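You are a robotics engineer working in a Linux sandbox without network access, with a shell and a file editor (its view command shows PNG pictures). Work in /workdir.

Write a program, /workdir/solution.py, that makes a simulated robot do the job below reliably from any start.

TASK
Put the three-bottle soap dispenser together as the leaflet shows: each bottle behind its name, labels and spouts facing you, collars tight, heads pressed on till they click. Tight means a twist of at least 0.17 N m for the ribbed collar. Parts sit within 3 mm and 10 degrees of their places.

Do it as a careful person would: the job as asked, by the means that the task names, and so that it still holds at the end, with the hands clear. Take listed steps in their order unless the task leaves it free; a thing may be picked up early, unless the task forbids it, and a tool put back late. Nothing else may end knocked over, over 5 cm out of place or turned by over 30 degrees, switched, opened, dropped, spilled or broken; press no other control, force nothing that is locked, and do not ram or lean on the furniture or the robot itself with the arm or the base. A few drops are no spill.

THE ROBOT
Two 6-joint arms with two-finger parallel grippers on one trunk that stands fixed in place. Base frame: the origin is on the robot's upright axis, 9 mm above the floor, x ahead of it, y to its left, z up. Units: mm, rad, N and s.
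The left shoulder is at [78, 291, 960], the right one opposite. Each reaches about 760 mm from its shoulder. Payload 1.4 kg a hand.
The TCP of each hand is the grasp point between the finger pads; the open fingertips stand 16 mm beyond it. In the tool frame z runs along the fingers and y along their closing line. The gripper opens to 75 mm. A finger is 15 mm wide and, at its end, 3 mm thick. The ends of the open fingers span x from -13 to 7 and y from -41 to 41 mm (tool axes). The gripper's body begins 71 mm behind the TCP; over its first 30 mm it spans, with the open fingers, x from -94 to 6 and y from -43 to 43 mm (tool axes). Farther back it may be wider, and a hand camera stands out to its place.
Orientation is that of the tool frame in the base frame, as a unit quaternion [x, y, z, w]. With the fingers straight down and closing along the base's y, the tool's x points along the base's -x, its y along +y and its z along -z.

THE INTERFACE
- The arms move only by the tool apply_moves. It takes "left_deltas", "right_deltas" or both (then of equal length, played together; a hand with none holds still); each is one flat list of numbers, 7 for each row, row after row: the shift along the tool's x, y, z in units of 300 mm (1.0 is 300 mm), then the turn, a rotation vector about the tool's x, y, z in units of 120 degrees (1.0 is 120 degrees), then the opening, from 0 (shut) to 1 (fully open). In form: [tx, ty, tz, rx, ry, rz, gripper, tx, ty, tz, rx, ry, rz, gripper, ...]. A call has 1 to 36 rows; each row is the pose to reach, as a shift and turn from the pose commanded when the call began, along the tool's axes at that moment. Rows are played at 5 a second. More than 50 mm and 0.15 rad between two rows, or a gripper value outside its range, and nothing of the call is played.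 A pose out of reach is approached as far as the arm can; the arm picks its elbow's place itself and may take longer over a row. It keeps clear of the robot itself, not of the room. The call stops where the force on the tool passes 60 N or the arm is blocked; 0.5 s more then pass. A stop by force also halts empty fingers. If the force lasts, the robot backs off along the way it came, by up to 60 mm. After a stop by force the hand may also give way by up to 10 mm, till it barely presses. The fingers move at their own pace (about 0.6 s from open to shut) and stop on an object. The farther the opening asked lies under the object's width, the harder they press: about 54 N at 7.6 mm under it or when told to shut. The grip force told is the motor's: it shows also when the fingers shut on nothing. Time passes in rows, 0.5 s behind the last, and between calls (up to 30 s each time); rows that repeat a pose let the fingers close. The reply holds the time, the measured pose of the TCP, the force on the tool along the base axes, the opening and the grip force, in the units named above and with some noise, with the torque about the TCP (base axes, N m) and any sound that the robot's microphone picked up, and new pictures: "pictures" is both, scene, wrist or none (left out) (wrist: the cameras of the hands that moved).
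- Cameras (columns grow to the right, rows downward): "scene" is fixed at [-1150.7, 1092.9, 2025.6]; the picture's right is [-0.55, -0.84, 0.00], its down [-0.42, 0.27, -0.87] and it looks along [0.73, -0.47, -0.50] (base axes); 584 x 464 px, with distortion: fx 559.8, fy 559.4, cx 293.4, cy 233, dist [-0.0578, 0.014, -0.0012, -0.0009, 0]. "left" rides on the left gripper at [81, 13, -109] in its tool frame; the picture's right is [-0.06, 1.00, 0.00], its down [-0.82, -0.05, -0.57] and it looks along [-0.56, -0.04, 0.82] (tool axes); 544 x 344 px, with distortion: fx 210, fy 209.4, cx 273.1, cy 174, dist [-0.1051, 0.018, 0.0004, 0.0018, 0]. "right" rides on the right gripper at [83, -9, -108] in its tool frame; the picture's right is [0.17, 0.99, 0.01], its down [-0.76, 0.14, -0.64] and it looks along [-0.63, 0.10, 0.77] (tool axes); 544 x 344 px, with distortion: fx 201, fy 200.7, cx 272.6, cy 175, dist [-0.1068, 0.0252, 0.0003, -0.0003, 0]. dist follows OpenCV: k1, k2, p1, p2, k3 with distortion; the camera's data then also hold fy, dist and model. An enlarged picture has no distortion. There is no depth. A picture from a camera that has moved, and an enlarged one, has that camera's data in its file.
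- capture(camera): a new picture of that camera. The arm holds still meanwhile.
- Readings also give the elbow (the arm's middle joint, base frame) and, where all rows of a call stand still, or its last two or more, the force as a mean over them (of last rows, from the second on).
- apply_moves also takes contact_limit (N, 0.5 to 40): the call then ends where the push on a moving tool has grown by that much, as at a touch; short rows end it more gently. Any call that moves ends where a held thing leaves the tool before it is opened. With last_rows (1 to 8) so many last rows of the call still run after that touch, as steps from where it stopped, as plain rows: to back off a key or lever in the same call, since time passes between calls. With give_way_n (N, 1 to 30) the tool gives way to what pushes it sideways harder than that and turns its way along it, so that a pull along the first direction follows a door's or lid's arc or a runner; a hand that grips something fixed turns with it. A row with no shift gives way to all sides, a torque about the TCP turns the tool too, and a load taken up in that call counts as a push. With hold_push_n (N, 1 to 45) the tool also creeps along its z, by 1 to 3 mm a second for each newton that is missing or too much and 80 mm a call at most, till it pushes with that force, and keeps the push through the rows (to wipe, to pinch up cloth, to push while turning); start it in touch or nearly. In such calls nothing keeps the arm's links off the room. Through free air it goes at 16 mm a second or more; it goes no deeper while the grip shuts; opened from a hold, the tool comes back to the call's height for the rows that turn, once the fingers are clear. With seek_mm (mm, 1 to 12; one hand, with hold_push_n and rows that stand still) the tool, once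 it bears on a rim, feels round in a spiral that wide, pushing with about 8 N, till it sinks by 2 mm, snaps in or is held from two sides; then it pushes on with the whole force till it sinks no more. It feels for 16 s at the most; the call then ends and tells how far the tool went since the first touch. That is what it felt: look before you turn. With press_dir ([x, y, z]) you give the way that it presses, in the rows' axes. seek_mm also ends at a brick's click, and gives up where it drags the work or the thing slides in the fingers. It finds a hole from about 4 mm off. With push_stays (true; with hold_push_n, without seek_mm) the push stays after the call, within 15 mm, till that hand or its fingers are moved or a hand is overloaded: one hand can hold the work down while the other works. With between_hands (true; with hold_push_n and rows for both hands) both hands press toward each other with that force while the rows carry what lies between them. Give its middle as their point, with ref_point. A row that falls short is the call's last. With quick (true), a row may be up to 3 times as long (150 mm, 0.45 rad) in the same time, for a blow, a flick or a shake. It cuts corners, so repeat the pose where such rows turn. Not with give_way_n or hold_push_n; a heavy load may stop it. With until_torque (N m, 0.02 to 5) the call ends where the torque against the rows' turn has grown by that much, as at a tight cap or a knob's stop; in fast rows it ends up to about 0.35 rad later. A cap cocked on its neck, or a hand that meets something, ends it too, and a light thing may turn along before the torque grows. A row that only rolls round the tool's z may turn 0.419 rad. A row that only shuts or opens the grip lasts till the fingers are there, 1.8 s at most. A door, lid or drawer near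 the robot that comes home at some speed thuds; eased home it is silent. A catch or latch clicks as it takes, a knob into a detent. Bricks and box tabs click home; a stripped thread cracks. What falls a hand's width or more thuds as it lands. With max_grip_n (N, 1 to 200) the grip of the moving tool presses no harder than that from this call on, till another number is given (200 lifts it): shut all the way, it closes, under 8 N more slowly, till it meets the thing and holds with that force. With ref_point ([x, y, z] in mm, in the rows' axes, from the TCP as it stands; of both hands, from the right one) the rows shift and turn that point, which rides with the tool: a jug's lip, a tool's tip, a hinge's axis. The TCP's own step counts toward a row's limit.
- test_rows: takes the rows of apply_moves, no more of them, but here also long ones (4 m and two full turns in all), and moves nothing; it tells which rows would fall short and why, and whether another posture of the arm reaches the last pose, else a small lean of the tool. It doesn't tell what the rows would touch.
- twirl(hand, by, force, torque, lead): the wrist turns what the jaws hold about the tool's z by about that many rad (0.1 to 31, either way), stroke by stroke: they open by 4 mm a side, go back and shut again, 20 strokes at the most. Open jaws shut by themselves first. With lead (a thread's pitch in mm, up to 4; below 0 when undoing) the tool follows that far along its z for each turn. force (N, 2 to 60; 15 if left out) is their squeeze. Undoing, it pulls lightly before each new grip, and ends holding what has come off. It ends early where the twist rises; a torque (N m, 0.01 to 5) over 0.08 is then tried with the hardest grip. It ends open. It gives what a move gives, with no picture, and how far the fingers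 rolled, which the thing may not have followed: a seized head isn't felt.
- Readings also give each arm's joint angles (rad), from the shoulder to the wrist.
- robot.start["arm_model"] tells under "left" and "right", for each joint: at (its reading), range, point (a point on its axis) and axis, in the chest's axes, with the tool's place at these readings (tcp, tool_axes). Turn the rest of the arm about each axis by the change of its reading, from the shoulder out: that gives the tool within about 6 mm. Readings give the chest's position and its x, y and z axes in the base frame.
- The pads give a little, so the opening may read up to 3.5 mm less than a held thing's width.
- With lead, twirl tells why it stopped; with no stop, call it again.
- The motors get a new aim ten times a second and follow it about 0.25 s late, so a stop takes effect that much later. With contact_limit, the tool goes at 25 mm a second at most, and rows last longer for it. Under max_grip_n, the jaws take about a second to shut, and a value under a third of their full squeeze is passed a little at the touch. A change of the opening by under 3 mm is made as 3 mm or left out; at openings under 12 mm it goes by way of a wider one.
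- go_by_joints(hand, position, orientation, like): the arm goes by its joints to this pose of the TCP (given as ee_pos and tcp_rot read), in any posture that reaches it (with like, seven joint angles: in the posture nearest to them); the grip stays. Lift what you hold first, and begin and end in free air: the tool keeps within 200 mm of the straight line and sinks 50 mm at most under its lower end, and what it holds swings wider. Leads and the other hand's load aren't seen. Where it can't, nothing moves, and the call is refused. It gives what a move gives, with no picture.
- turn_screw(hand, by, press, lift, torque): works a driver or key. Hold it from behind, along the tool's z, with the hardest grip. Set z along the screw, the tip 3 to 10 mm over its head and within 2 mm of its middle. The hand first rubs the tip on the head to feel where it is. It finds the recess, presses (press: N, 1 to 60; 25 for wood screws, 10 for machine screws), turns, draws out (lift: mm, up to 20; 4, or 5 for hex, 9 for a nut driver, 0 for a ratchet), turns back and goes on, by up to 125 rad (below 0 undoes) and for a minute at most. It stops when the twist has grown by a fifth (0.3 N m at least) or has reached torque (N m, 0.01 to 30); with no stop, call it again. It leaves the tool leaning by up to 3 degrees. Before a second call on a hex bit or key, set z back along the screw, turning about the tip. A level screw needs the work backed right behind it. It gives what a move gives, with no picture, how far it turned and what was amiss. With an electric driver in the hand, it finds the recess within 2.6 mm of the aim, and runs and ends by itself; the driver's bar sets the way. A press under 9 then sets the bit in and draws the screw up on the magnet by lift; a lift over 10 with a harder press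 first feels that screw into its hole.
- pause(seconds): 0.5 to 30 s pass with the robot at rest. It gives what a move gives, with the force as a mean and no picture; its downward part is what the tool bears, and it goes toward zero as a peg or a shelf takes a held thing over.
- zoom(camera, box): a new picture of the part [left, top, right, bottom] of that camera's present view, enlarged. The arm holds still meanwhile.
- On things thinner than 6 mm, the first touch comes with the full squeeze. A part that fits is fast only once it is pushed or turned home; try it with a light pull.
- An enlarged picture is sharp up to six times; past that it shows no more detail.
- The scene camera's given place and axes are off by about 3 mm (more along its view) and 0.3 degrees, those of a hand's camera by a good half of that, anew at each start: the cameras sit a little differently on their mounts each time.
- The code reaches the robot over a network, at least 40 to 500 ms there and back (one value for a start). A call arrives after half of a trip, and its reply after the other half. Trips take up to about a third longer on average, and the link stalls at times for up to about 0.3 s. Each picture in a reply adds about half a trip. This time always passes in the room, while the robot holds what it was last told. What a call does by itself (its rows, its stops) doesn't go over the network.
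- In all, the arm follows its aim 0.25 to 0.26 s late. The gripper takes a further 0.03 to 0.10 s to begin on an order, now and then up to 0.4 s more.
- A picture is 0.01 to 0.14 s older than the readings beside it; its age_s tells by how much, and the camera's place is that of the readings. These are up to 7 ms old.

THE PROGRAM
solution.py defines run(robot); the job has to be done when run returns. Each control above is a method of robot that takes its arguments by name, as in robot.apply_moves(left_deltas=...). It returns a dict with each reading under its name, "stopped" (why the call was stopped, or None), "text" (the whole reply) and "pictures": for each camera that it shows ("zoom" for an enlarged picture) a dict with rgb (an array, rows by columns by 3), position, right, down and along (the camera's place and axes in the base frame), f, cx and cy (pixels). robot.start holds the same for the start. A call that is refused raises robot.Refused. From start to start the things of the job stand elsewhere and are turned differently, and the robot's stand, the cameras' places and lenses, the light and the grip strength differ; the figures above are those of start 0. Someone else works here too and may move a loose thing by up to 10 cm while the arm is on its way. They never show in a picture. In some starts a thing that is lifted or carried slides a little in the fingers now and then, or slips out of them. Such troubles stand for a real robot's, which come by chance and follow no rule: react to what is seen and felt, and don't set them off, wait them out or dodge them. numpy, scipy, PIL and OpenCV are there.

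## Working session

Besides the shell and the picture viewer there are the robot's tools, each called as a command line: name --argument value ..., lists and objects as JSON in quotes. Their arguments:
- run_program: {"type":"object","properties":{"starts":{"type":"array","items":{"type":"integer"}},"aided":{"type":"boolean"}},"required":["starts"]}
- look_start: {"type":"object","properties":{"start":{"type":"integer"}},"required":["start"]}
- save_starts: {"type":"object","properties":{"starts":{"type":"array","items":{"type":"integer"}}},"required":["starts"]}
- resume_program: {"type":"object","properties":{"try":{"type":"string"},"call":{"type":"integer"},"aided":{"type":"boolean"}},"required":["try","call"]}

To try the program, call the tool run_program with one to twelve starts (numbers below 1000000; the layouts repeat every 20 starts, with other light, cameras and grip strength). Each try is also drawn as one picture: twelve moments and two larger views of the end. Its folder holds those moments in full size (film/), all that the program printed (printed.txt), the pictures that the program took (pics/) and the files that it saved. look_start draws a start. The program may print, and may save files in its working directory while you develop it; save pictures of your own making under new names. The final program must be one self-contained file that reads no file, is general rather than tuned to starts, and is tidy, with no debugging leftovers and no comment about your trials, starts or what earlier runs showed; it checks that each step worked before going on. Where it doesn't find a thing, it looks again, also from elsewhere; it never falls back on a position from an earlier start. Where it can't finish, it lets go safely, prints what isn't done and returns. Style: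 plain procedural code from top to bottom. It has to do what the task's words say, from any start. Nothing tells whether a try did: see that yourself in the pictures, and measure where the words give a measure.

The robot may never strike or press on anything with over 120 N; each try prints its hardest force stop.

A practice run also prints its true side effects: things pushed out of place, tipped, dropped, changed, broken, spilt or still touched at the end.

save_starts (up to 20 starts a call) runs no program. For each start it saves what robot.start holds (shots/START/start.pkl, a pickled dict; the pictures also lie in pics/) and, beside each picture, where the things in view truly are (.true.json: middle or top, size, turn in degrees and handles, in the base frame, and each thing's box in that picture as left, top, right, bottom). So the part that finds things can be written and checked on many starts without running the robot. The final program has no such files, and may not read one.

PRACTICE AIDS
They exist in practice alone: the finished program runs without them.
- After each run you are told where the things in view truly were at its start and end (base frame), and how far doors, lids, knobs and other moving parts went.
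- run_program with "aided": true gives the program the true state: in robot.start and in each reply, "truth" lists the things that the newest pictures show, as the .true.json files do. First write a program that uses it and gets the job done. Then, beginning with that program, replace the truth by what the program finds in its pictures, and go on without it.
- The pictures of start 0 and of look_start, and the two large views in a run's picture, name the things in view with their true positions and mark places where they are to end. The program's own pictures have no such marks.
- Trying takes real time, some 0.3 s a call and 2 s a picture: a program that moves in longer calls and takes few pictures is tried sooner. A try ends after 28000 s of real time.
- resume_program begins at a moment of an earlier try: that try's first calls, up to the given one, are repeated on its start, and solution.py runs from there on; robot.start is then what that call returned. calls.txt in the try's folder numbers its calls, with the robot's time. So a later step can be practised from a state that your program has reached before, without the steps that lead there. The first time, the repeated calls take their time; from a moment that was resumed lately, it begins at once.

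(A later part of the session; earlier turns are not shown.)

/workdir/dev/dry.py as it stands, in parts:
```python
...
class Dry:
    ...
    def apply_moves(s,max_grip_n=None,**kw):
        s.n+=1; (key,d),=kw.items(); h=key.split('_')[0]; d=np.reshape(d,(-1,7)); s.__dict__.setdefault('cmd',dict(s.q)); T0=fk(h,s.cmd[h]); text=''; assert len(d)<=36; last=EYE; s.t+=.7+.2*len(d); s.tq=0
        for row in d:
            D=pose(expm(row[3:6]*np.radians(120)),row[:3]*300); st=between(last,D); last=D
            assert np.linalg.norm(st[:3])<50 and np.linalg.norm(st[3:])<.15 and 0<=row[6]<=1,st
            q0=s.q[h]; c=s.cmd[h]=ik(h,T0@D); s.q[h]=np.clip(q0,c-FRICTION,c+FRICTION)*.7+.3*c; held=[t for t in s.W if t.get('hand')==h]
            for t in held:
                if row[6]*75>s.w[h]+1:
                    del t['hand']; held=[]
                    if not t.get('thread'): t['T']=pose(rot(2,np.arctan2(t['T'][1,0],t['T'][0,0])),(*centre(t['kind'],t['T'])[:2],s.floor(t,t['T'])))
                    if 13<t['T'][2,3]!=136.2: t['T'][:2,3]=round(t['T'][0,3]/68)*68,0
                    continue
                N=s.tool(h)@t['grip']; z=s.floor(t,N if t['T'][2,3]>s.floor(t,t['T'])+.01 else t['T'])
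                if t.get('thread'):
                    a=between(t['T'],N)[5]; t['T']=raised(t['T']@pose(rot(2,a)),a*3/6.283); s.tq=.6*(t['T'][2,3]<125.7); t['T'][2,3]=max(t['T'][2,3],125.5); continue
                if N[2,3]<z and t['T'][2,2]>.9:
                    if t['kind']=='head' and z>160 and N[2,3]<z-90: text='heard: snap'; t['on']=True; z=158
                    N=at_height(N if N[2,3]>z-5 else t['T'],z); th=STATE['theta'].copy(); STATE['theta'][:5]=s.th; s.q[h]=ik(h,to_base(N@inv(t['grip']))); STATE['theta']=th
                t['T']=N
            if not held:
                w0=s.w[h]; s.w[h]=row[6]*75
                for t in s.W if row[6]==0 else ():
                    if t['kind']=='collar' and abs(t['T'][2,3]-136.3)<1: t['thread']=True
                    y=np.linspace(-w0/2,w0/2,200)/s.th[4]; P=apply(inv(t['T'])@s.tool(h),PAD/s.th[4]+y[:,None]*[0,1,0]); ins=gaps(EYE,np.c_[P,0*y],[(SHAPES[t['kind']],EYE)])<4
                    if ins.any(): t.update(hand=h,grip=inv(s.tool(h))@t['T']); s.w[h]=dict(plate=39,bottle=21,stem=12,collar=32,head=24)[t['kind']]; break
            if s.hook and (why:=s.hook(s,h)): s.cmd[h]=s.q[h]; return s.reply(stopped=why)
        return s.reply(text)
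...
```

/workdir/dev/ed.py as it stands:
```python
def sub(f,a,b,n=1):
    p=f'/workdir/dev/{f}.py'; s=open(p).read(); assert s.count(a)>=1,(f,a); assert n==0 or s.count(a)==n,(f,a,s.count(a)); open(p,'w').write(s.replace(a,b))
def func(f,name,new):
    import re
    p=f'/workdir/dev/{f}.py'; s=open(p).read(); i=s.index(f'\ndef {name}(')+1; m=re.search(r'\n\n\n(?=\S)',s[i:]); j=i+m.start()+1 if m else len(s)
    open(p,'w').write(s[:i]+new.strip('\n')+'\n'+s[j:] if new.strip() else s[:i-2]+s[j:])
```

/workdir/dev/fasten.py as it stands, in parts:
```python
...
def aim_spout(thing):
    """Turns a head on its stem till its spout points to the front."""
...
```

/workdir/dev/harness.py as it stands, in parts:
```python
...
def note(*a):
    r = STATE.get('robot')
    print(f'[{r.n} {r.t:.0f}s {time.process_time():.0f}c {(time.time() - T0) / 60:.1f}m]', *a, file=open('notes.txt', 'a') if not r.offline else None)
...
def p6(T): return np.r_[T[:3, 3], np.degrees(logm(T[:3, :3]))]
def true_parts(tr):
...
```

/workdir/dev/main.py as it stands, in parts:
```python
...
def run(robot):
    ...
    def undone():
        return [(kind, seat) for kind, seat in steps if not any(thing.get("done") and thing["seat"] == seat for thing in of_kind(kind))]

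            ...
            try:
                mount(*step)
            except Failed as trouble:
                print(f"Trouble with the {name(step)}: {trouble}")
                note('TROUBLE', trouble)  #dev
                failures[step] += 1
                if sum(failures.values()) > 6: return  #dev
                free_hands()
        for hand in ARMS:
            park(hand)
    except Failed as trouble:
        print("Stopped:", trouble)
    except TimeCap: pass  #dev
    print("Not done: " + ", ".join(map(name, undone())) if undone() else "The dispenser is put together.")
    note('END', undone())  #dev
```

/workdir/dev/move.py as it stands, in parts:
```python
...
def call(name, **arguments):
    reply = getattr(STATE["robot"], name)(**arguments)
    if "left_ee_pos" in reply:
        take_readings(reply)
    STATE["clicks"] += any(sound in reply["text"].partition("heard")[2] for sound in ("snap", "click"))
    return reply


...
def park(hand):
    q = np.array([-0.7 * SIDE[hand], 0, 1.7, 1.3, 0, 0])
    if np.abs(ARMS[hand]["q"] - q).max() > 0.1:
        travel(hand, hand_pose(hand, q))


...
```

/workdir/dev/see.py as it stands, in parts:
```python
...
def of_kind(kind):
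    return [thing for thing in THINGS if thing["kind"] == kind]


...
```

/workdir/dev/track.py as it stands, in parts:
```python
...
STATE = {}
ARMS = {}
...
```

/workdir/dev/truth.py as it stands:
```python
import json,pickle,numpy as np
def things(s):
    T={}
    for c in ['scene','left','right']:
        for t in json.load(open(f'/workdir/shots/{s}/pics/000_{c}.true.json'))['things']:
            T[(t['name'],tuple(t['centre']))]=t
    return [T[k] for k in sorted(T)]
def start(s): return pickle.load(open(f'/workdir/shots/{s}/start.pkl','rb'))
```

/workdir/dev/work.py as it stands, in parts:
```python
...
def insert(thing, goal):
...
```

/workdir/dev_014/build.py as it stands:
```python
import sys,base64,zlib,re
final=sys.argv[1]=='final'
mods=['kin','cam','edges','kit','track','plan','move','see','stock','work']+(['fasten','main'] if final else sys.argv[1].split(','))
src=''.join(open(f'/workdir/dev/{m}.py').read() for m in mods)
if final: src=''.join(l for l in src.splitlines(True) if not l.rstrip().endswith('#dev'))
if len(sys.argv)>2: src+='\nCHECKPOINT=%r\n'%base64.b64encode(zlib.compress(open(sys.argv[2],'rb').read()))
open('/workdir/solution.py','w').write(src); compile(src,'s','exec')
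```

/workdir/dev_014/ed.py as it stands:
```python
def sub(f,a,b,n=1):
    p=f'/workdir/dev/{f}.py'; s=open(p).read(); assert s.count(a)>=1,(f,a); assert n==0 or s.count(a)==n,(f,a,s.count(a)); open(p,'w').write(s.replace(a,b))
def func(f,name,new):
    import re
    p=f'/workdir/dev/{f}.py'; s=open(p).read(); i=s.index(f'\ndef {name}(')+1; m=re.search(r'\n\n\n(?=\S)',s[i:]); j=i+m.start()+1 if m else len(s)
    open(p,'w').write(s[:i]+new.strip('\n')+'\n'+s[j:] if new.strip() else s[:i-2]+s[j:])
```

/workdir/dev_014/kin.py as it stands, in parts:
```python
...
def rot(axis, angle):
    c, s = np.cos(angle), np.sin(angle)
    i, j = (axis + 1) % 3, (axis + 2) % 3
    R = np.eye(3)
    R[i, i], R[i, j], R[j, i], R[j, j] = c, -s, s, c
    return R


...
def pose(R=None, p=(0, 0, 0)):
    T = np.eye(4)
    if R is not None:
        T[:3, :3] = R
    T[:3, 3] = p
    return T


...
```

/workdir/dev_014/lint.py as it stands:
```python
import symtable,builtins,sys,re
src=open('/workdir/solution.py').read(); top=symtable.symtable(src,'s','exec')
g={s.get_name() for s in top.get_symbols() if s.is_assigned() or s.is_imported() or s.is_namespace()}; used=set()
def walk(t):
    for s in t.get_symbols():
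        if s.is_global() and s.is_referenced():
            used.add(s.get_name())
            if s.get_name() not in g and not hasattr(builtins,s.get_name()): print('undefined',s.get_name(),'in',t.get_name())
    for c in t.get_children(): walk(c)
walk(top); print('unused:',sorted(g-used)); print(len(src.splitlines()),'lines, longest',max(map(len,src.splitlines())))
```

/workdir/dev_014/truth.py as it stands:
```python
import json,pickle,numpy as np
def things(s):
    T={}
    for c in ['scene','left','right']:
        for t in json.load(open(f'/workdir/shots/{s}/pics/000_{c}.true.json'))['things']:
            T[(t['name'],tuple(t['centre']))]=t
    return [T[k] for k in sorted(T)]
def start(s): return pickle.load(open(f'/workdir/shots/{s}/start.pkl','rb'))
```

```bash
cd /workdir && sed -i 's/for t in s.W if row\[6\]==0 else ()/for t in s.W[::-1] if row[6]==0 else ()/' dev/dry.py
time timeout 570 python3 -u dev/dry.py 0 > tmp/dry1.txt 2>&1; tail -32 tmp/dry1.txt | cut -c1-160; grep -E "TROUBLE|SURP|UNPL" tmp/dry1.txt | cut -c1-120 | head
```

```text
[589 1068s 159c 2.7m]   miss [-0.42 -1.16  0.77  0.01 -0.01  0.25] True
[590 1070s 159c 2.7m]   closed 24.7 0 [ 0.67 -0.2  -1.31 -0.06 -0.14 -0.3 ]
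[596 1077s 162c 2.7m]   grip [-0.    0.07 -0.41  0.15 -1.78  1.37] cam [ 0.07  0.22 -0.32 -0.05 -0.   -0.05] [[19, 35], [71, 131], [1, 1], [21, 33]] True 24.7
[596 1077s 162c 2.7m]   stem [-67.84   0.02 161.36] quality 0.83
[597 1080s 162c 2.7m]   hover [ 0.   -0.01  0.01  0.    0.   -0.  ]
[598 1082s 162c 2.7m]   down 169.6 [-0.59 -2.56 -5.06 -1.03  0.16 -0.07] [0. 0. 0.]
[599 1084s 162c 2.7m]   press 8 [-0.59 -2.56  6.54 -1.03  0.16 -0.07] 24 [0. 0. 0.]
[600 1086s 162c 2.7m]   press 15 [-0.59 -2.56  6.54 -1.03  0.16 -0.07] 24 [0. 0. 0.]
[601 1087s 162c 2.7m]   press 22 [-0.59 -2.56  6.54 -1.03  0.16 -0.07] 24 [0. 0. 0.]
[602 1089s 162c 2.7m]   shoved False [-0.21 -1.73  6.54 -0.28  0.18  0.16] 24
[603 1091s 162c 2.7m]   press 8 [-0.21 -1.73  6.54 -0.28  0.18  0.16] 24 [0. 0. 0.]
[604 1093s 162c 2.7m]   press 15 [-0.21 -1.73  6.54 -0.28  0.18  0.16] 24 [0. 0. 0.]
[605 1094s 162c 2.7m]   press 22 [-0.21 -1.73  6.54 -0.28  0.18  0.16] 24 [0. 0. 0.]
[606 1096s 162c 2.7m]   press 29 [-0.21 -1.73  6.54 -0.28  0.18  0.16] 24 [0. 0. 0.]
[607 1098s 162c 2.7m]   press 36 [-0.21 -1.72  1.04 -0.28  0.18  0.16] 24 [0. 0. 0.]
[609 1101s 162c 2.7m]   shoved True [-0.43 -1.97  3.14 -0.62  0.14 -0.  ] 24
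[616 1105s 164c 2.8m] CONFIRM head [-0.08 -0.16  0.37 -0.28  0.43 -1.3 ] quality 0.48
The dispenser is put together.
[618 1116s 164c 2.8m] END []
bottle [68.    0.   14.4   0.    0.   -5.04]
bottle [ 0.    0.   14.4   0.    0.   -4.51]
bottle [-68.     0.    14.4    0.     0.     1.19]
plate [  0.     0.   114.4    0.     0.   179.99]
stem [68.    0.   31.2   0.    0.   29.88]
stem [ 0.    0.   31.2   0.    0.    9.79]
stem [-68.     0.    31.2    0.     0.     9.88]
collar [ 68.     0.   125.5    0.     0.   155.96]
collar [  0.    0.  125.5   0.    0.  128.8]
collar [-68.     0.   125.5    0.     0.   118.58]
head [ 68.    0.  158.    0.    0.   -1.1]
head [  0.     0.   158.     0.     0.    -1.72]
head [-68.     0.   158.     0.     0.    -2.02]
real	2m45.666s
user	2m41.497s
sys	0m2.789s
```

```bash
cd /workdir && cat >> dev/harness.py <<'E'
def final():
    r = STATE['robot']
    if r.truth:
        call('capture', camera='scene')
        note('FINAL', ' | '.join('%s %s t%s' % (t['name'].split()[-2][:4] + t['kind'][:2], p6(t['T'])[[0, 1, 2, 5]].round(1), t['tilt']) for t in true_parts(r.truth)))
def spout_test():
    t = [t for t in of_kind('head') if t.get('done')][0]; t['T'] = t['T'] @ pose(rot(2, 0.3)); note('SPOUT TEST'); aim_spout(t)
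E
python3 - <<'E'
import sys; sys.path.insert(0,'/workdir/dev')
from ed import *
sub('main','''        for hand in ARMS:
            park(hand)
''','''        final()  #dev
        if not undone(): spout_test()  #dev
        for hand in ARMS:
            park(hand)
''')
E
python3 dev/build.py fasten,harness,main && python3 dev/lint.py
```

```text
undefined CHECKPOINT in restore
unused: ['restore', 'run']
1689 lines, longest 265
```

run_program --starts '[201,202,203,204,206,207,208,210,213,215,216,219]' --aided true

```text
start 201: the program ran to its end; ended at 1436 s after 694 calls; force stops 0; side effects: none; picture: runs/015_start201/film.png
truly, at the start (base frame, mm): square shampoo bottle middle [470.0, 337.0, 812.0], turned 96.0 degrees; pump stem middle [575.0, -284.0, 824.0], turned 160.0 degrees; square conditioner bottle middle [457.0, 252.0, 812.0], turned -13.0 degrees; pump stem middle [570.0, -329.0, 824.0], turned 140.0 degrees; square body soap bottle middle [448.0, 173.0, 812.0], turned 87.0 degrees; pump stem middle [565.0, -374.0, 824.0], turned -61.0 degrees; neck plate middle [637.0, 222.0, 768.0], turned -78.0 degrees; ribbed collar middle [451.0, -264.0, 762.0], turned 3.0 degrees; pump head middle [368.0, -235.0, 764.0], turned 2.0 degrees; ribbed collar middle [438.0, -308.0, 762.0], turned -143.0 degrees; pump head middle [369.0, -311.0, 764.0], turned -8.0 degrees; ribbed collar middle [432.0, -407.0, 762.0], turned 19.0 degrees; pump head middle [353.0, -373.0, 764.0], turned -95.0 degrees; dispenser holder middle [498.0, -36.0, 816.0], turned -96.0 degrees; dispenser kit board middle [498.0, -36.0, 802.0], turned -96.0 degrees
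truly, at the end (base frame, mm): square shampoo bottle middle [505.0, 28.0, 825.0], turned -96.0 degrees; pump stem middle [505.0, 28.0, 848.0], turned 166.0 degrees; square conditioner bottle middle [498.0, -37.0, 825.0], turned -97.0 degrees; pump stem middle [497.0, -36.0, 848.0], turned 173.0 degrees; square body soap bottle middle [490.0, -100.0, 825.0], turned -97.0 degrees; pump stem middle [491.0, -100.0, 848.0], turned -24.0 degrees; neck plate middle [498.0, -36.0, 865.0], turned -97.0 degrees; ribbed collar middle [505.0, 28.0, 880.0], turned 70.0 degrees; pump head middle [496.0, 32.0, 913.0], turned -114.0 degrees; ribbed collar middle [498.0, -37.0, 880.0], turned -78.0 degrees; pump head middle [488.0, -35.0, 913.0], turned -97.0 degrees; ribbed collar middle [490.0, -100.0, 880.0], turned 127.0 degrees; pump head middle [481.0, -101.0, 913.0], turned -86.0 degrees
Trouble with the left collar: stopped in row 4 (left hand): the held thing left the tool; the commanded pose is now the measured one
The dispenser is put together.

start 202: the program ran to its end; ended at 1889 s after 789 calls; force stops 0; side effects: none; picture: runs/015_start202/film.png
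truly, at the start (base frame, mm): square shampoo bottle middle [418.0, 348.0, 800.0], turned -176.0 degrees; pump stem middle [657.0, -172.0, 813.0], turned 58.0 degrees; square conditioner bottle middle [460.0, 263.0, 800.0], turned 161.0 degrees; pump stem middle [661.0, -219.0, 813.0], turned 104.0 degrees; square body soap bottle middle [436.0, 442.0, 800.0], turned 129.0 degrees; pump stem middle [666.0, -267.0, 813.0], turned -42.0 degrees; neck plate middle [608.0, 359.0, 755.0], turned 103.0 degrees; ribbed collar middle [533.0, -169.0, 748.0], turned -73.0 degrees; pump head middle [432.0, -174.0, 751.0], turned -60.0 degrees; ribbed collar middle [558.0, -208.0, 748.0], turned -32.0 degrees; pump head middle [426.0, -248.0, 751.0], turned -150.0 degrees; ribbed collar middle [542.0, -285.0, 748.0], turned -73.0 degrees; pump head middle [473.0, -326.0, 751.0], turned 128.0 degrees; dispenser holder middle [525.0, 66.0, 804.0], turned -85.0 degrees; dispenser kit board middle [525.0, 66.0, 791.0], turned -85.0 degrees
truly, at the end (base frame, mm): square shampoo bottle middle [519.0, 134.0, 814.0], turned -86.0 degrees; pump stem middle [524.0, 67.0, 839.0], turned 84.0 degrees; square conditioner bottle middle [525.0, 66.0, 814.0], turned -86.0 degrees; pump stem middle [530.0, 0.0, 839.0], turned 142.0 degrees; square body soap bottle middle [530.0, 0.0, 814.0], turned -85.0 degrees; pump stem middle [519.0, 134.0, 839.0], turned -26.0 degrees; neck plate middle [525.0, 67.0, 856.0], turned 95.0 degrees; ribbed collar middle [519.0, 134.0, 872.0], turned -36.0 degrees; pump head middle [509.0, 136.0, 907.0], turned -102.0 degrees; ribbed collar middle [525.0, 66.0, 872.0], turned 46.0 degrees; pump head middle [514.0, 66.0, 907.0], turned -84.0 degrees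; ribbed collar middle [530.0, 0.0, 872.0], turned -25.0 degrees; pump head middle [520.0, 0.0, 907.0], turned -86.0 degrees
Trouble with the middle bottle: stopped in row 6 (left hand): the held thing left the tool; the commanded pose is now the measured one
Trouble with the right stem: the stem isn't gripped
Trouble with the left collar: stopped in row 6 (left hand): the held thing left the tool; the commanded pose is now the measured one
The dispenser is put together.

start 203: the program ran to its end; ended at 1585 s after 735 calls; force stops 0; side effects: none; picture: runs/015_start203/film.png
truly, at the start (base frame, mm): square shampoo bottle middle [477.0, 247.0, 809.0], turned 8.0 degrees; pump stem middle [627.0, -177.0, 822.0], turned 120.0 degrees; square conditioner bottle middle [481.0, 432.0, 809.0], turned -102.0 degrees; pump stem middle [625.0, -222.0, 822.0], turned -93.0 degrees; square body soap bottle middle [498.0, 323.0, 809.0], turned 30.0 degrees; pump stem middle [623.0, -267.0, 822.0], turned -146.0 degrees; neck plate middle [650.0, 334.0, 766.0], turned -121.0 degrees; ribbed collar middle [498.0, -136.0, 760.0], turned -35.0 degrees; pump head middle [410.0, -127.0, 762.0], turned -106.0 degrees; ribbed collar middle [522.0, -237.0, 760.0], turned -105.0 degrees; pump head middle [408.0, -216.0, 762.0], turned -85.0 degrees; ribbed collar middle [525.0, -283.0, 760.0], turned 166.0 degrees; pump head middle [428.0, -266.0, 762.0], turned 153.0 degrees
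truly, at the end (base frame, mm): square shampoo bottle middle [537.0, 128.0, 823.0], turned -94.0 degrees; pump stem middle [537.0, 129.0, 846.0], turned 126.0 degrees; square conditioner bottle middle [534.0, 64.0, 823.0], turned -93.0 degrees; pump stem middle [534.0, 64.0, 846.0], turned -103.0 degrees; square body soap bottle middle [531.0, 1.0, 823.0], turned -93.0 degrees; pump stem middle [531.0, 1.0, 846.0], turned -108.0 degrees; neck plate middle [534.0, 64.0, 862.0], turned -93.0 degrees; ribbed collar middle [537.0, 128.0, 877.0], turned -120.0 degrees; pump head middle [527.0, 129.0, 910.0], turned -92.0 degrees; ribbed collar middle [534.0, 64.0, 877.0], turned 130.0 degrees; pump head middle [525.0, 67.0, 910.0], turned -109.0 degrees; ribbed collar middle [531.0, 1.0, 877.0], turned 81.0 degrees; pump head middle [521.0, 0.0, 911.0], turned -84.0 degrees
While pressing: stopped in row 6 (right hand): the arm was blocked; the commanded pose is now the measured one
The dispenser is put together.

start 204: the program ran to its end; ended at 1422 s after 663 calls; force stops 0; side effects: none; picture: runs/015_start204/film.png
truly, at the start (base frame, mm): square shampoo bottle middle [386.0, 415.0, 805.0], turned -134.0 degrees; pump stem middle [586.0, -150.0, 817.0], turned 123.0 degrees; square conditioner bottle middle [393.0, 325.0, 805.0], turned 175.0 degrees; pump stem middle [589.0, -195.0, 817.0], turned 115.0 degrees; square body soap bottle middle [406.0, 246.0, 805.0], turned -106.0 degrees; pump stem middle [591.0, -240.0, 817.0], turned 3.0 degrees; neck plate middle [563.0, 360.0, 761.0], turned 82.0 degrees; ribbed collar middle [454.0, -125.0, 755.0], turned -149.0 degrees; pump head middle [376.0, -106.0, 757.0], turned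 63.0 degrees; ribbed collar middle [486.0, -176.0, 755.0], turned 0.0 degrees; pump head middle [402.0, -184.0, 757.0], turned 120.0 degrees; ribbed collar middle [469.0, -253.0, 755.0], turned 21.0 degrees; pump head middle [408.0, -255.0, 757.0], turned 10.0 degrees; dispenser holder middle [469.0, 80.0, 808.0], turned -87.0 degrees; dispenser kit board middle [469.0, 80.0, 795.0], turned -87.0 degrees
truly, at the end (base frame, mm): square shampoo bottle middle [466.0, 144.0, 818.0], turned -87.0 degrees; pump stem middle [467.0, 144.0, 841.0], turned 138.0 degrees; square conditioner bottle middle [469.0, 81.0, 818.0], turned -87.0 degrees; pump stem middle [469.0, 82.0, 841.0], turned 126.0 degrees; square body soap bottle middle [473.0, 16.0, 818.0], turned -87.0 degrees; pump stem middle [473.0, 16.0, 841.0], turned 42.0 degrees; neck plate middle [469.0, 81.0, 857.0], turned -87.0 degrees; ribbed collar middle [466.0, 144.0, 872.0], turned 161.0 degrees; pump head middle [457.0, 146.0, 906.0], turned -104.0 degrees; ribbed collar middle [469.0, 81.0, 872.0], turned -61.0 degrees; pump head middle [459.0, 81.0, 906.0], turned -85.0 degrees; ribbed collar middle [473.0, 16.0, 872.0], turned -8.0 degrees; pump head middle [463.0, 15.0, 906.0], turned -86.0 degrees
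The dispenser is put together.

start 206: the program ran to its end; ended at 1405 s after 682 calls; force stops 0; side effects: none; picture: runs/015_start206/film.png
truly, at the start (base frame, mm): square shampoo bottle middle [413.0, 365.0, 812.0], turned -71.0 degrees; pump stem middle [671.0, -119.0, 825.0], turned -7.0 degrees; square conditioner bottle middle [366.0, 434.0, 812.0], turned -138.0 degrees; pump stem middle [682.0, -165.0, 825.0], turned 144.0 degrees; square body soap bottle middle [424.0, 285.0, 812.0], turned 169.0 degrees; pump stem middle [692.0, -212.0, 825.0], turned 165.0 degrees; neck plate middle [557.0, 406.0, 766.0], turned -94.0 degrees; ribbed collar middle [563.0, -95.0, 759.0], turned 3.0 degrees; pump head middle [462.0, -128.0, 761.0], turned -118.0 degrees; ribbed collar middle [572.0, -209.0, 759.0], turned -90.0 degrees; pump head middle [471.0, -185.0, 761.0], turned 148.0 degrees; ribbed collar middle [558.0, -270.0, 759.0], turned 80.0 degrees; pump head middle [494.0, -258.0, 761.0], turned 2.0 degrees; dispenser holder middle [509.0, 102.0, 816.0], turned -77.0 degrees; dispenser kit board middle [509.0, 102.0, 802.0], turned -77.0 degrees
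truly, at the end (base frame, mm): square shampoo bottle middle [494.0, 169.0, 826.0], turned -78.0 degrees; pump stem middle [494.0, 169.0, 850.0], turned 14.0 degrees; square conditioner bottle middle [509.0, 103.0, 826.0], turned -78.0 degrees; pump stem middle [509.0, 103.0, 850.0], turned 152.0 degrees; square body soap bottle middle [522.0, 37.0, 826.0], turned -78.0 degrees; pump stem middle [522.0, 37.0, 850.0], turned -166.0 degrees; neck plate middle [509.0, 102.0, 867.0], turned 102.0 degrees; ribbed collar middle [494.0, 169.0, 884.0], turned 130.0 degrees; pump head middle [484.0, 167.0, 919.0], turned -77.0 degrees; ribbed collar middle [509.0, 103.0, 884.0], turned 66.0 degrees; pump head middle [499.0, 104.0, 919.0], turned -95.0 degrees; ribbed collar middle [522.0, 37.0, 884.0], turned -114.0 degrees; pump head middle [512.0, 34.0, 919.0], turned -77.0 degrees
The dispenser is put together.

start 207: the program ran to its end; ended at 833 s after 373 calls; force stops 0; side effects: none; picture: runs/015_start207/film.png
truly, at the start (base frame, mm): square shampoo bottle middle [330.0, 525.0, 806.0], turned -55.0 degrees; pump stem middle [616.0, -53.0, 818.0], turned 52.0 degrees; square conditioner bottle middle [341.0, 423.0, 806.0], turned 146.0 degrees; pump stem middle [624.0, -98.0, 818.0], turned -122.0 degrees; square body soap bottle middle [385.0, 326.0, 806.0], turned 88.0 degrees; pump stem middle [632.0, -143.0, 818.0], turned -57.0 degrees; neck plate middle [528.0, 458.0, 762.0], turned -68.0 degrees; ribbed collar middle [486.0, -59.0, 755.0], turned -133.0 degrees; pump head middle [396.0, -74.0, 758.0], turned 144.0 degrees; ribbed collar middle [497.0, -108.0, 755.0], turned 146.0 degrees; pump head middle [449.0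, -135.0, 758.0], turned 125.0 degrees; ribbed collar middle [537.0, -172.0, 755.0], turned 136.0 degrees; pump head middle [449.0, -202.0, 758.0], turned -125.0 degrees; dispenser holder middle [471.0, 165.0, 809.0], turned -80.0 degrees; dispenser kit board middle [471.0, 165.0, 796.0], turned -80.0 degrees
truly, at the end (base frame, mm): square shampoo bottle middle [455.0, 225.0, 819.0], turned -81.0 degrees; pump stem middle [456.0, 225.0, 843.0], turned 74.0 degrees; square conditioner bottle middle [466.0, 162.0, 819.0], turned -81.0 degrees; pump stem middle [466.0, 162.0, 843.0], turned -101.0 degrees; square body soap bottle middle [476.0, 97.0, 819.0], turned -81.0 degrees; pump stem middle [476.0, 98.0, 843.0], turned 12.0 degrees; neck plate middle [465.0, 162.0, 859.0], turned -80.0 degrees; ribbed collar middle [477.0, -63.0, 755.0], turned -134.0 degrees; pump head middle [387.0, -77.0, 758.0], turned 143.0 degrees; ribbed collar middle [488.0, -112.0, 755.0], turned 145.0 degrees; pump head middle [440.0, -138.0, 758.0], turned 124.0 degrees; ribbed collar middle [476.0, 97.0, 874.0], turned 31.0 degrees; pump head middle [439.0, -204.0, 758.0], turned -126.0 degrees
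Trouble with the right collar: the collar isn't where it was
Trouble with the right collar: a collar has been moved
Trouble with the right collar: a collar has been moved
Trouble with the right collar: a collar has been moved
Trouble with the right collar: a collar has been moved
Trouble with the right collar: stopped in row 8 (left hand): the held thing left the tool; the commanded pose is now the measured one
Not done: right collar, middle collar, left collar, right head, middle head, left head

start 208: the program ran to its end; ended at 718 s after 240 calls; force stops 0; side effects: none; picture: runs/015_start208/film.png
truly, at the start (base frame, mm): square shampoo bottle middle [511.0, 342.0, 802.0], turned 147.0 degrees; pump stem middle [614.0, -175.0, 815.0], turned -170.0 degrees; square conditioner bottle middle [510.0, 464.0, 802.0], turned 156.0 degrees; pump stem middle [610.0, -222.0, 815.0], turned 59.0 degrees; square body soap bottle middle [474.0, 246.0, 802.0], turned -157.0 degrees; pump stem middle [605.0, -268.0, 815.0], turned 124.0 degrees; neck plate middle [667.0, 346.0, 758.0], turned 104.0 degrees; ribbed collar middle [495.0, -122.0, 751.0], turned -28.0 degrees; pump head middle [441.0, -162.0, 754.0], turned 160.0 degrees; ribbed collar middle [504.0, -207.0, 751.0], turned 103.0 degrees; pump head middle [407.0, -220.0, 754.0], turned 132.0 degrees; ribbed collar middle [467.0, -283.0, 751.0], turned -71.0 degrees; pump head middle [392.0, -272.0, 754.0], turned 28.0 degrees; dispenser holder middle [532.0, 78.0, 806.0], turned -96.0 degrees; dispenser kit board middle [532.0, 78.0, 793.0], turned -96.0 degrees
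truly, at the end (base frame, mm): square shampoo bottle middle [511.0, 342.0, 802.0], turned 147.0 degrees; pump stem middle [614.0, -175.0, 815.0], turned -170.0 degrees; square conditioner bottle middle [621.0, 605.0, 760.0], turned 36.0 degrees; pump stem middle [610.0, -222.0, 815.0], turned 59.0 degrees; square body soap bottle middle [526.0, 13.0, 816.0], turned -94.0 degrees; pump stem middle [605.0, -268.0, 815.0], turned 124.0 degrees; neck plate middle [667.0, 346.0, 758.0], turned 104.0 degrees; ribbed collar middle [495.0, -122.0, 751.0], turned -28.0 degrees; pump head middle [441.0, -162.0, 754.0], turned 160.0 degrees; ribbed collar middle [504.0, -207.0, 751.0], turned 103.0 degrees; pump head middle [407.0, -220.0, 754.0], turned 132.0 degrees; ribbed collar middle [467.0, -283.0, 751.0], turned -71.0 degrees; pump head middle [392.0, -272.0, 754.0], turned 28.0 degrees
Trouble with the middle bottle: the bottle's label isn't in front
Trouble with the middle bottle: the bottle isn't where it was
Trouble with the middle bottle: a bottle isn't found
Trouble with the middle bottle: a bottle isn't found
Trouble with the middle bottle: a bottle isn't found
Trouble with the middle bottle: a bottle isn't found
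Not done: middle bottle, left bottle, middle plate, right stem, middle stem, left stem, right collar, middle collar, left collar, right head, middle head, left head

start 210: the program ran to its end; ended at 1659 s after 742 calls; force stops 0; side effects: none; picture: runs/015_start210/film.png
truly, at the start (base frame, mm): square shampoo bottle middle [438.0, 264.0, 804.0], turned 174.0 degrees; pump stem middle [585.0, -159.0, 816.0], turned 68.0 degrees; square conditioner bottle middle [484.0, 351.0, 804.0], turned 52.0 degrees; pump stem middle [580.0, -205.0, 816.0], turned -96.0 degrees; square body soap bottle middle [469.0, 452.0, 804.0], turned 112.0 degrees; pump stem middle [576.0, -250.0, 816.0], turned 139.0 degrees; neck plate middle [645.0, 353.0, 760.0], turned 91.0 degrees; ribbed collar middle [469.0, -128.0, 754.0], turned -171.0 degrees; pump head middle [377.0, -133.0, 756.0], turned 45.0 degrees; ribbed collar middle [481.0, -182.0, 754.0], turned 110.0 degrees; pump head middle [374.0, -201.0, 756.0], turned -94.0 degrees; ribbed collar middle [448.0, -241.0, 754.0], turned -8.0 degrees; pump head middle [373.0, -271.0, 756.0], turned -111.0 degrees; dispenser holder middle [505.0, 88.0, 808.0], turned -96.0 degrees; dispenser kit board middle [505.0, 88.0, 794.0], turned -96.0 degrees
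truly, at the end (base frame, mm): square shampoo bottle middle [511.0, 153.0, 817.0], turned -96.0 degrees; pump stem middle [511.0, 153.0, 841.0], turned 83.0 degrees; square conditioner bottle middle [504.0, 88.0, 817.0], turned -96.0 degrees; pump stem middle [504.0, 88.0, 841.0], turned -84.0 degrees; square body soap bottle middle [498.0, 24.0, 817.0], turned -96.0 degrees; pump stem middle [498.0, 25.0, 841.0], turned 172.0 degrees; neck plate middle [504.0, 89.0, 857.0], turned 84.0 degrees; ribbed collar middle [511.0, 153.0, 872.0], turned 34.0 degrees; pump head middle [501.0, 154.0, 905.0], turned -97.0 degrees; ribbed collar middle [504.0, 88.0, 872.0], turned -45.0 degrees; pump head middle [495.0, 92.0, 906.0], turned -112.0 degrees; ribbed collar middle [498.0, 24.0, 872.0], turned -114.0 degrees; pump head middle [488.0, 25.0, 905.0], turned -95.0 degrees
Trouble with the left collar: stopped in row 8 (left hand): the held thing left the tool; the commanded pose is now the measured one
Trouble with the left collar: stopped in row 8 (left hand): the held thing left the tool; the commanded pose is now the measured one
Trouble with the left collar: stopped in row 8 (left hand): the held thing left the tool; the commanded pose is now the measured one
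Trouble with the left collar: stopped in row 8 (left hand): the held thing left the tool; the commanded pose is now the measured one
Trouble with the right head: the head isn't where it was
While pressing: stopped in row 6 (left hand): the arm was blocked; the commanded pose is now the measured one
The dispenser is put together.

start 213: the program ran to its end; ended at 946 s after 348 calls; force stops 1, the hardest at 60 N; side effects: none; picture: runs/015_start213/film.png
truly, at the start (base frame, mm): square shampoo bottle middle [378.0, 392.0, 803.0], turned 71.0 degrees; pump stem middle [631.0, -4.0, 816.0], turned -72.0 degrees; square conditioner bottle middle [362.0, 497.0, 803.0], turned -161.0 degrees; pump stem middle [639.0, -51.0, 816.0], turned -151.0 degrees; square body soap bottle middle [389.0, 590.0, 803.0], turned -132.0 degrees; pump stem middle [646.0, -98.0, 816.0], turned 46.0 degrees; neck plate middle [553.0, 525.0, 757.0], turned 89.0 degrees; ribbed collar middle [509.0, 21.0, 751.0], turned -41.0 degrees; pump head middle [415.0, -24.0, 753.0], turned -118.0 degrees; ribbed collar middle [532.0, -90.0, 751.0], turned 95.0 degrees; pump head middle [441.0, -74.0, 753.0], turned 52.0 degrees; ribbed collar middle [510.0, -133.0, 751.0], turned -162.0 degrees; pump head middle [444.0, -138.0, 753.0], turned 21.0 degrees; dispenser holder middle [485.0, 227.0, 807.0], turned -81.0 degrees; dispenser kit board middle [485.0, 227.0, 793.0], turned -81.0 degrees
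truly, at the end (base frame, mm): square shampoo bottle middle [444.0, 277.0, 817.0], turned -87.0 degrees; pump stem middle [624.0, -27.0, 883.0], turned -22.0 degrees; square conditioner bottle middle [448.0, 209.0, 817.0], turned -87.0 degrees; pump stem middle [448.0, 210.0, 842.0], turned -145.0 degrees; square body soap bottle middle [452.0, 142.0, 817.0], turned -87.0 degrees; pump stem middle [453.0, 142.0, 842.0], turned 70.0 degrees; neck plate middle [447.0, 209.0, 859.0], turned -86.0 degrees; ribbed collar middle [453.0, 2.0, 751.0], turned -46.0 degrees; pump head middle [356.0, -35.0, 753.0], turned -123.0 degrees; ribbed collar middle [466.0, -111.0, 751.0], turned 90.0 degrees; pump head middle [377.0, -86.0, 753.0], turned 47.0 degrees; ribbed collar middle [441.0, -151.0, 751.0], turned -167.0 degrees; pump head middle [375.0, -151.0, 753.0], turned 16.0 degrees; dispenser holder middle [448.0, 209.0, 807.0], turned -86.0 degrees; dispenser kit board middle [448.0, 209.0, 793.0], turned -86.0 degrees
Trouble with the left stem: stopped in row 12 (left hand): the force on the tool passed its limit at 60 N (the readings are from after the stop); the commanded pose is now the measured one
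While freeing the hands: the holder isn't seen where it was
Trouble with the left stem: the stem isn't where it was
Trouble with the left stem: a stem isn't found
Trouble with the left stem: a stem isn't found
Trouble with the left stem: a stem isn't found
Trouble with the left stem: a stem isn't found
Not done: left stem, right collar, middle collar, left collar, right head, middle head, left head

start 215: the program ran to its end; ended at 1533 s after 727 calls; force stops 0; side effects: none; picture: runs/015_start215/film.png
truly, at the start (base frame, mm): square shampoo bottle middle [483.0, 256.0, 800.0], turned 135.0 degrees; pump stem middle [559.0, -180.0, 812.0], turned -83.0 degrees; square conditioner bottle middle [535.0, 350.0, 800.0], turned -49.0 degrees; pump stem middle [548.0, -223.0, 812.0], turned 20.0 degrees; square body soap bottle middle [544.0, 445.0, 800.0], turned -57.0 degrees; pump stem middle [538.0, -267.0, 812.0], turned 98.0 degrees; neck plate middle [678.0, 309.0, 757.0], turned 66.0 degrees; ribbed collar middle [426.0, -127.0, 751.0], turned -33.0 degrees; pump head middle [361.0, -97.0, 753.0], turned 53.0 degrees; ribbed collar middle [414.0, -202.0, 751.0], turned 16.0 degrees; pump head middle [351.0, -202.0, 753.0], turned 178.0 degrees; ribbed collar middle [413.0, -253.0, 751.0], turned -161.0 degrees; pump head middle [310.0, -275.0, 753.0], turned 163.0 degrees
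truly, at the end (base frame, mm): square shampoo bottle middle [530.0, 135.0, 814.0], turned -105.0 degrees; pump stem middle [530.0, 135.0, 837.0], turned -77.0 degrees; square conditioner bottle middle [514.0, 74.0, 814.0], turned -104.0 degrees; pump stem middle [513.0, 75.0, 837.0], turned 43.0 degrees; square body soap bottle middle [498.0, 11.0, 814.0], turned -104.0 degrees; pump stem middle [498.0, 12.0, 837.0], turned 63.0 degrees; neck plate middle [514.0, 74.0, 853.0], turned 76.0 degrees; ribbed collar middle [530.0, 135.0, 868.0], turned -164.0 degrees; pump head middle [504.0, 77.0, 901.0], turned -104.0 degrees; ribbed collar middle [514.0, 74.0, 868.0], turned -107.0 degrees; pump head middle [498.0, 22.0, 901.0], turned -174.0 degrees; ribbed collar middle [498.0, 11.0, 868.0], turned 14.0 degrees; pump head middle [310.0, -275.0, 753.0], turned 163.0 degrees; dispenser holder middle [514.0, 73.0, 804.0], turned -104.0 degrees; dispenser kit board middle [514.0, 73.0, 791.0], turned -104.0 degrees; dispenser leaflet middle [821.0, -77.0, 869.0], turned -95.0 degrees
Trouble with the right collar: stopped in row 3 (left hand): the held thing left the tool; the commanded pose is now the measured one
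Trouble with the middle collar: stopped in row 6 (left hand): the held thing left the tool; the commanded pose is now the measured one
Trouble with the middle collar: stopped in row 7 (left hand): the held thing left the tool; the commanded pose is now the measured one
Trouble with the middle collar: stopped in row 5 (left hand): the held thing left the tool; the commanded pose is now the measured one
Trouble with the right head: the head isn't gripped
Trouble with the left head: the head isn't where it was
Trouble with the left head: the head isn't gripped

start 216: the program ran to its end; ended at 663 s after 370 calls; force stops 0; side effects: none; picture: runs/015_start216/film.png
truly, at the start (base frame, mm): square shampoo bottle middle [440.0, 211.0, 796.0], turned -173.0 degrees; pump stem middle [606.0, -237.0, 808.0], turned 55.0 degrees; square conditioner bottle middle [447.0, 369.0, 796.0], turned 155.0 degrees; pump stem middle [605.0, -282.0, 808.0], turned 126.0 degrees; square body soap bottle middle [438.0, 276.0, 796.0], turned -167.0 degrees; pump stem middle [604.0, -327.0, 808.0], turned -70.0 degrees; neck plate middle [627.0, 276.0, 753.0], turned 75.0 degrees; ribbed collar middle [502.0, -202.0, 746.0], turned 29.0 degrees; pump head middle [389.0, -182.0, 748.0], turned 154.0 degrees; ribbed collar middle [485.0, -251.0, 746.0], turned -95.0 degrees; pump head middle [408.0, -264.0, 748.0], turned -67.0 degrees; ribbed collar middle [479.0, -379.0, 746.0], turned -4.0 degrees; pump head middle [379.0, -375.0, 748.0], turned 104.0 degrees; dispenser holder middle [508.0, 4.0, 800.0], turned -91.0 degrees; dispenser kit board middle [508.0, 4.0, 787.0], turned -91.0 degrees
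truly, at the end (base frame, mm): square shampoo bottle middle [509.0, 69.0, 809.0], turned -91.0 degrees; pump stem middle [510.0, 68.0, 833.0], turned 74.0 degrees; square conditioner bottle middle [508.0, 4.0, 809.0], turned -92.0 degrees; pump stem middle [508.0, 5.0, 833.0], turned 156.0 degrees; square body soap bottle middle [507.0, -60.0, 809.0], turned -91.0 degrees; pump stem middle [507.0, -60.0, 833.0], turned -41.0 degrees; neck plate middle [508.0, 3.0, 849.0], turned 88.0 degrees; ribbed collar middle [502.0, -202.0, 746.0], turned 29.0 degrees; pump head middle [389.0, -182.0, 748.0], turned 154.0 degrees; ribbed collar middle [485.0, -251.0, 746.0], turned -95.0 degrees; pump head middle [408.0, -264.0, 748.0], turned -67.0 degrees; ribbed collar middle [548.0, -345.0, 746.0], turned -5.0 degrees; pump head middle [379.0, -375.0, 748.0], turned 104.0 degrees
Trouble with the right collar: the collar isn't where it was
Trouble with the right collar: the collar isn't seen in the hand
While freeing the hands: the collar isn't seen in the hand
Trouble with the right collar: a collar has been moved
Trouble with the right collar: the collar isn't seen in the hand
While freeing the hands: the collar isn't seen in the hand
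Trouble with the right collar: a collar has been moved
Trouble with the right collar: the collar isn't seen in the hand
While freeing the hands: the collar isn't seen in the hand
Not done: right collar, middle collar, left collar, right head, middle head, left head

start 219: the program ran to its end; ended at 1496 s after 737 calls; force stops 0; side effects: none; picture: runs/015_start219/film.png
truly, at the start (base frame, mm): square shampoo bottle middle [412.0, 238.0, 817.0], turned 168.0 degrees; pump stem middle [588.0, -212.0, 830.0], turned -104.0 degrees; square conditioner bottle middle [418.0, 315.0, 817.0], turned -79.0 degrees; pump stem middle [587.0, -260.0, 830.0], turned 179.0 degrees; square body soap bottle middle [390.0, 388.0, 817.0], turned 37.0 degrees; pump stem middle [587.0, -307.0, 830.0], turned 172.0 degrees; neck plate middle [603.0, 328.0, 771.0], turned 87.0 degrees; ribbed collar middle [469.0, -204.0, 764.0], turned -7.0 degrees; pump head middle [372.0, -196.0, 767.0], turned -68.0 degrees; ribbed collar middle [436.0, -257.0, 764.0], turned -112.0 degrees; pump head middle [360.0, -255.0, 767.0], turned 103.0 degrees; ribbed collar middle [479.0, -309.0, 764.0], turned -139.0 degrees; pump head middle [386.0, -311.0, 767.0], turned 171.0 degrees; dispenser holder middle [481.0, 39.0, 821.0], turned -91.0 degrees; dispenser kit board middle [481.0, 39.0, 807.0], turned -91.0 degrees
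truly, at the end (base frame, mm): square shampoo bottle middle [481.0, 106.0, 831.0], turned -91.0 degrees; pump stem middle [481.0, 107.0, 855.0], turned -74.0 degrees; square conditioner bottle middle [480.0, 39.0, 831.0], turned -91.0 degrees; pump stem middle [480.0, 40.0, 855.0], turned -166.0 degrees; square body soap bottle middle [479.0, -29.0, 831.0], turned -91.0 degrees; pump stem middle [480.0, -29.0, 855.0], turned -145.0 degrees; neck plate middle [481.0, 39.0, 872.0], turned 89.0 degrees; ribbed collar middle [481.0, 106.0, 888.0], turned 142.0 degrees; pump head middle [470.0, 41.0, 923.0], turned -99.0 degrees; ribbed collar middle [480.0, 39.0, 888.0], turned -11.0 degrees; pump head middle [470.0, 107.0, 923.0], turned -91.0 degrees; ribbed collar middle [479.0, -29.0, 888.0], turned 20.0 degrees; pump head middle [469.0, -29.0, 923.0], turned -89.0 degrees
Trouble with the right collar: stopped in row 5 (right hand): the held thing left the tool; the commanded pose is now the measured one
Trouble with the right collar: stopped in row 7 (right hand): the held thing left the tool; the commanded pose is now the measured one
Trouble with the right collar: stopped in row 5 (right hand): the held thing left the tool; the commanded pose is now the measured one
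Trouble with the right collar: stopped in row 6 (right hand): the held thing left the tool; the commanded pose is now the measured one
Trouble with the right collar: stopped in row 5 (right hand): the held thing left the tool; the commanded pose is now the measured one
Trouble with the middle head: the head isn't where it was
The dispenser is put together.
```

```bash
cd /workdir; for s in 201 203 204; do echo == $s; sed -n '/STEP right head/,$p' runs/015_start$s/notes.txt | grep -E -A1 "CONFIRM|SPOUT| grip " | grep -v "^--" | cut -c1-190; done
```

```text
== 201
[576 1206s 100c 36.2m]   grip [-2.07  0.17  0.18  0.17  0.26 -0.16] cam [ 0.19 -0.17  0.6   0.15  0.16 -0.11] [[24, 40], [98, 149], [2, 3], [42, 53]] True 24.6
[576 1206s 100c 36.2m]       true pump head [ 71.83  -1.16 183.9   11.  ] tilt 0 ERR [-2.89  0.23 -0.72] -11.1
[591 1232s 101c 37.3m] CONFIRM head [-0.02  0.67  0.3   0.1   0.76  0.29] quality 0.64
[591 1232s 101c 37.3m]       true pump head [ 68.73  -0.4  158.4   10.  ] tilt 0 ERR [-2.67  0.78 -0.12] -9.7
[606 1263s 106c 37.9m]   grip [ 0.73  0.35  0.21 -0.02 -0.56 -0.  ] cam [-0.09 -0.18 -0.72 -0.43 -0.11 -0.03] [[33, 42], [109, 141], [8, 10], [59, 59]] True 24.6
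[606 1263s 106c 37.9m]       true pump head [ -0.17   1.94 181.79   0.  ] tilt 0 ERR [ 0.27 -0.23 -0.22] -0.0
[622 1290s 107c 39.5m] CONFIRM head [ 0.11 -0.28  0.52 -0.26  0.   -0.6 ] quality 0.80
[622 1290s 107c 39.5m]       true pump head [  0.24  -0.18 158.41  -1.  ] tilt 1 ERR [0.04 0.07 0.16] 0.4
[637 1322s 112c 40.1m]   grip [ 0.01 -0.23  0.62  0.33 -0.93 -0.61] cam [-0.14  0.25  0.3   0.21  0.21 -0.21] [[20, 27], [103, 129], [5, 5], [47, 55]] True 25.0
[637 1322s 112c 40.1m]       true pump head [  64.14 -114.19   18.18  -91.  ] tilt 1 ERR [0.79 0.73 0.77] 0.2
[657 1364s 118c 41.0m]   grip [ 0.24 -0.36 -0.11 -0.1  -0.8   0.04] cam [ 0.04 -0.08 -0.43 -0.29  0.04  0.02] [[42, 52], [126, 148], [7, 7], [49, 49]] True 25.0
[657 1364s 118c 41.0m]       true pump head [-62.77  -0.39 184.98  -1.  ] tilt 1 ERR [-0.45 -0.15 -0.23] 0.5
[678 1400s 119c 42.7m] CONFIRM head [-0.11  0.38  0.57  0.14  0.05  0.5 ] quality 0.77
[678 1400s 119c 42.7m]       true pump head [-68.35   0.11 158.43   0.  ] tilt 0 ERR [-0.28 -0.04  0.12] 0.5
[679 1400s 119c 42.7m] SPOUT TEST
[692 1423s 121c 43.2m] CONFIRM head [-0.18  0.74  0.47 -0.31 -0.21 -1.42] quality 0.66
[692 1423s 121c 43.2m]       true pump head [-68.38   0.32 158.42 -18.  ] tilt 0 ERR [ 2.53 -0.31  0.11] 16.6
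== 203
[603 1332s 97c 40.0m]   grip [-1.54  1.09 -0.12  0.04 -0.56  1.69] cam [ 0.02 -0.04 -0.09 -0.03 -0.04  0.  ] [[42, 45], [119, 137], [5, 6], [60, 61]] True 24.5
[603 1332s 97c 40.0m]       true pump head [ 68.28   0.22 184.52   3.  ] tilt 1 ERR [ 0.06 -0.76  0.25] -1.3
[624 1368s 98c 42.0m] CONFIRM head [-0.97 -0.76  0.16  1.55  1.48 -2.29] quality 0.58
[624 1368s 98c 42.0m]       true pump head [ 67.19   0.11 157.87   9.  ] tilt 3 ERR [-1.91 -0.7  -0.  ] -11.3
[639 1397s 102c 42.6m]   grip [-0.09 -1.39  0.26 -0.51  0.32 -1.24] cam [ 0.37  0.63  0.67  0.56  0.15 -0.16] [[33, 43], [124, 152], [6, 8], [54, 65]] True 24.5
[639 1397s 102c 42.6m]       true pump head [ 123.3  -113.04   19.33  -21.  ] tilt 1 ERR [-0.73 -0.77  0.57] -0.5
[659 1437s 107c 43.6m]   grip [ 0.3  -0.91  0.29 -0.22  0.14 -0.17] cam [-0.04 -0.05  0.49  0.25 -0.06  0.04] [[33, 40], [110, 131], [1, 2], [24, 24]] True 24.5
[659 1437s 107c 43.6m]       true pump head [  1.38   0.98 186.63   1.  ] tilt 0 ERR [-0.14 -0.01 -0.22] -0.9
[681 1473s 108c 45.5m] CONFIRM head [-0.48 -0.56  0.18  0.02 -0.12  1.07] quality 0.79
[681 1473s 108c 45.5m]       true pump head [ -0.69  -0.2  157.84   1.  ] tilt 0 ERR [0.07 0.08 0.33] 0.1
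[696 1504s 113c 46.4m]   grip [0.21 1.24 1.09 0.13 0.23 0.78] cam [ 0.07 -0.06  0.57  0.28 -0.08  0.03] [[30, 40], [106, 127], [0, 0], [25, 25]] True 24.5
[696 1504s 113c 46.4m]       true pump head [-65.83  -2.54 187.66   2.  ] tilt 0 ERR [-0.36  1.28 -0.14] -1.4
[719 1545s 114c 48.7m] CONFIRM head [-0.55  0.49  0.3   0.17 -0.12  0.83] quality 0.80
[719 1545s 114c 48.7m]       true pump head [-68.94  -0.57 157.82   1.  ] tilt 0 ERR [-0.09  1.02  0.45] -0.2
[720 1545s 114c 48.7m] SPOUT TEST
[733 1571s 116c 49.4m] CONFIRM head [ 0.96  0.09  0.59  0.15 -0.62  1.9 ] quality 0.62
[733 1571s 116c 49.4m]       true pump head [  0.2    0.35 157.81 -16.  ] tilt 0 ERR [ 3.76 -0.25  0.75] 17.9
== 204
[493 1087s 94c 32.3m]   grip [-0.48 -0.31  0.32 -0.07  0.41 -0.22] cam [ 0.71  0.45  1.05  0.68 -0.16 -0.18] [[25, 38], [107, 135], [6, 7], [54, 57]] True 25.0
[493 1087s 94c 32.3m]       true pump head [ 121.78 -117.32   17.26   30.  ] tilt 0 ERR [-1.   -0.63  1.01] -0.3
[513 1127s 100c 33.3m]   grip [-0.43  0.93  0.54 -0.11 -0.01 -2.42] cam [-0.34 -0.42  0.29 -0.   -0.03 -0.  ] [[25, 47], [94, 150], [6, 6], [38, 66]] True 24.9
[513 1127s 100c 33.3m]       true pump head [ 68.66  -2.71 187.05  -5.  ] tilt 1 ERR [ 0.82 -0.09 -0.14] 2.4
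[534 1163s 101c 34.9m] CONFIRM head [ 2.21  2.04  0.47 -0.12 -0.63  0.75] quality 0.69
[534 1163s 101c 34.9m]       true pump head [ 68.8    0.47 159.3    1.  ] tilt 0 ERR [-0.33  0.17 -0.8 ] -0.2
[549 1196s 106c 35.5m]   grip [-1.08  0.2   0.97 -0.17 -0.63  0.45] cam [ 0.33 -0.06  0.52 -0.01 -0.15  0.05] [[23, 35], [100, 141], [0, 0], [17, 20]] True 25.0
[549 1196s 106c 35.5m]       true pump head [ 125.71 -114.91   19.4   -50.  ] tilt 1 ERR [-0.64 -0.28  1.43] 0.4
[569 1236s 109c 36.4m]   grip [-0.52  1.49  0.24  0.01  0.1   0.89] cam [-0.12 -0.36 -0.09 -0.11  0.09  0.09] [[32, 42], [99, 133], [3, 4], [38, 42]] True 24.5
[569 1236s 109c 36.4m]       true pump head [  1.1   -2.41 187.05   2.  ] tilt 1 ERR [-0.42 -0.45 -0.28] -1.5
[591 1273s 110c 38.3m] CONFIRM head [-0.57 -0.21  0.48  0.03 -0.29  1.48] quality 0.77
[591 1273s 110c 38.3m]       true pump head [ -1.99  -0.11 159.29   2.  ] tilt 0 ERR [ 0.63  0.26 -0.81] -0.5
[606 1308s 116c 39.0m]   grip [-0.08  0.51  0.59  0.22 -0.12 -0.57] cam [ 0.46  0.05  0.68  0.04 -0.07  0.  ] [[30, 44], [123, 165], [3, 4], [29, 31]] True 25.0
[606 1308s 116c 39.0m]       true pump head [ 122.93 -115.46   17.26  -81.  ] tilt 0 ERR [0.41 0.23 1.14] 0.5
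[626 1349s 120c 39.9m]   grip [ 0.35 -0.43  0.62 -0.32 -0.1   0.15] cam [-0.13 -0.3   0.25  0.04  0.08  0.12] [[26, 45], [93, 142], [0, 2], [34, 36]] True 25.0
[626 1349s 120c 39.9m]       true pump head [-63.69  -1.13 187.03   0.  ] tilt 1 ERR [ 0.63  0.59 -0.5 ] 0.0
[647 1384s 121c 41.7m] CONFIRM head [-0.61  0.19  0.31  0.16 -0.04  0.5 ] quality 0.83
[647 1384s 121c 41.7m]       true pump head [-69.15   0.21 159.28   1.  ] tilt 0 ERR [ 0.68  0.26 -0.99] -0.5
[648 1384s 121c 41.8m] SPOUT TEST
[661 1408s 123c 42.4m] CONFIRM head [ 0.39  0.66  0.49 -0.53 -0.28  1.28] quality 0.59
[661 1408s 123c 42.4m]       true pump head [-67.98   0.93 159.28 -17.  ] tilt 0 ERR [ 3.86 -0.32 -0.69] 18.3
```

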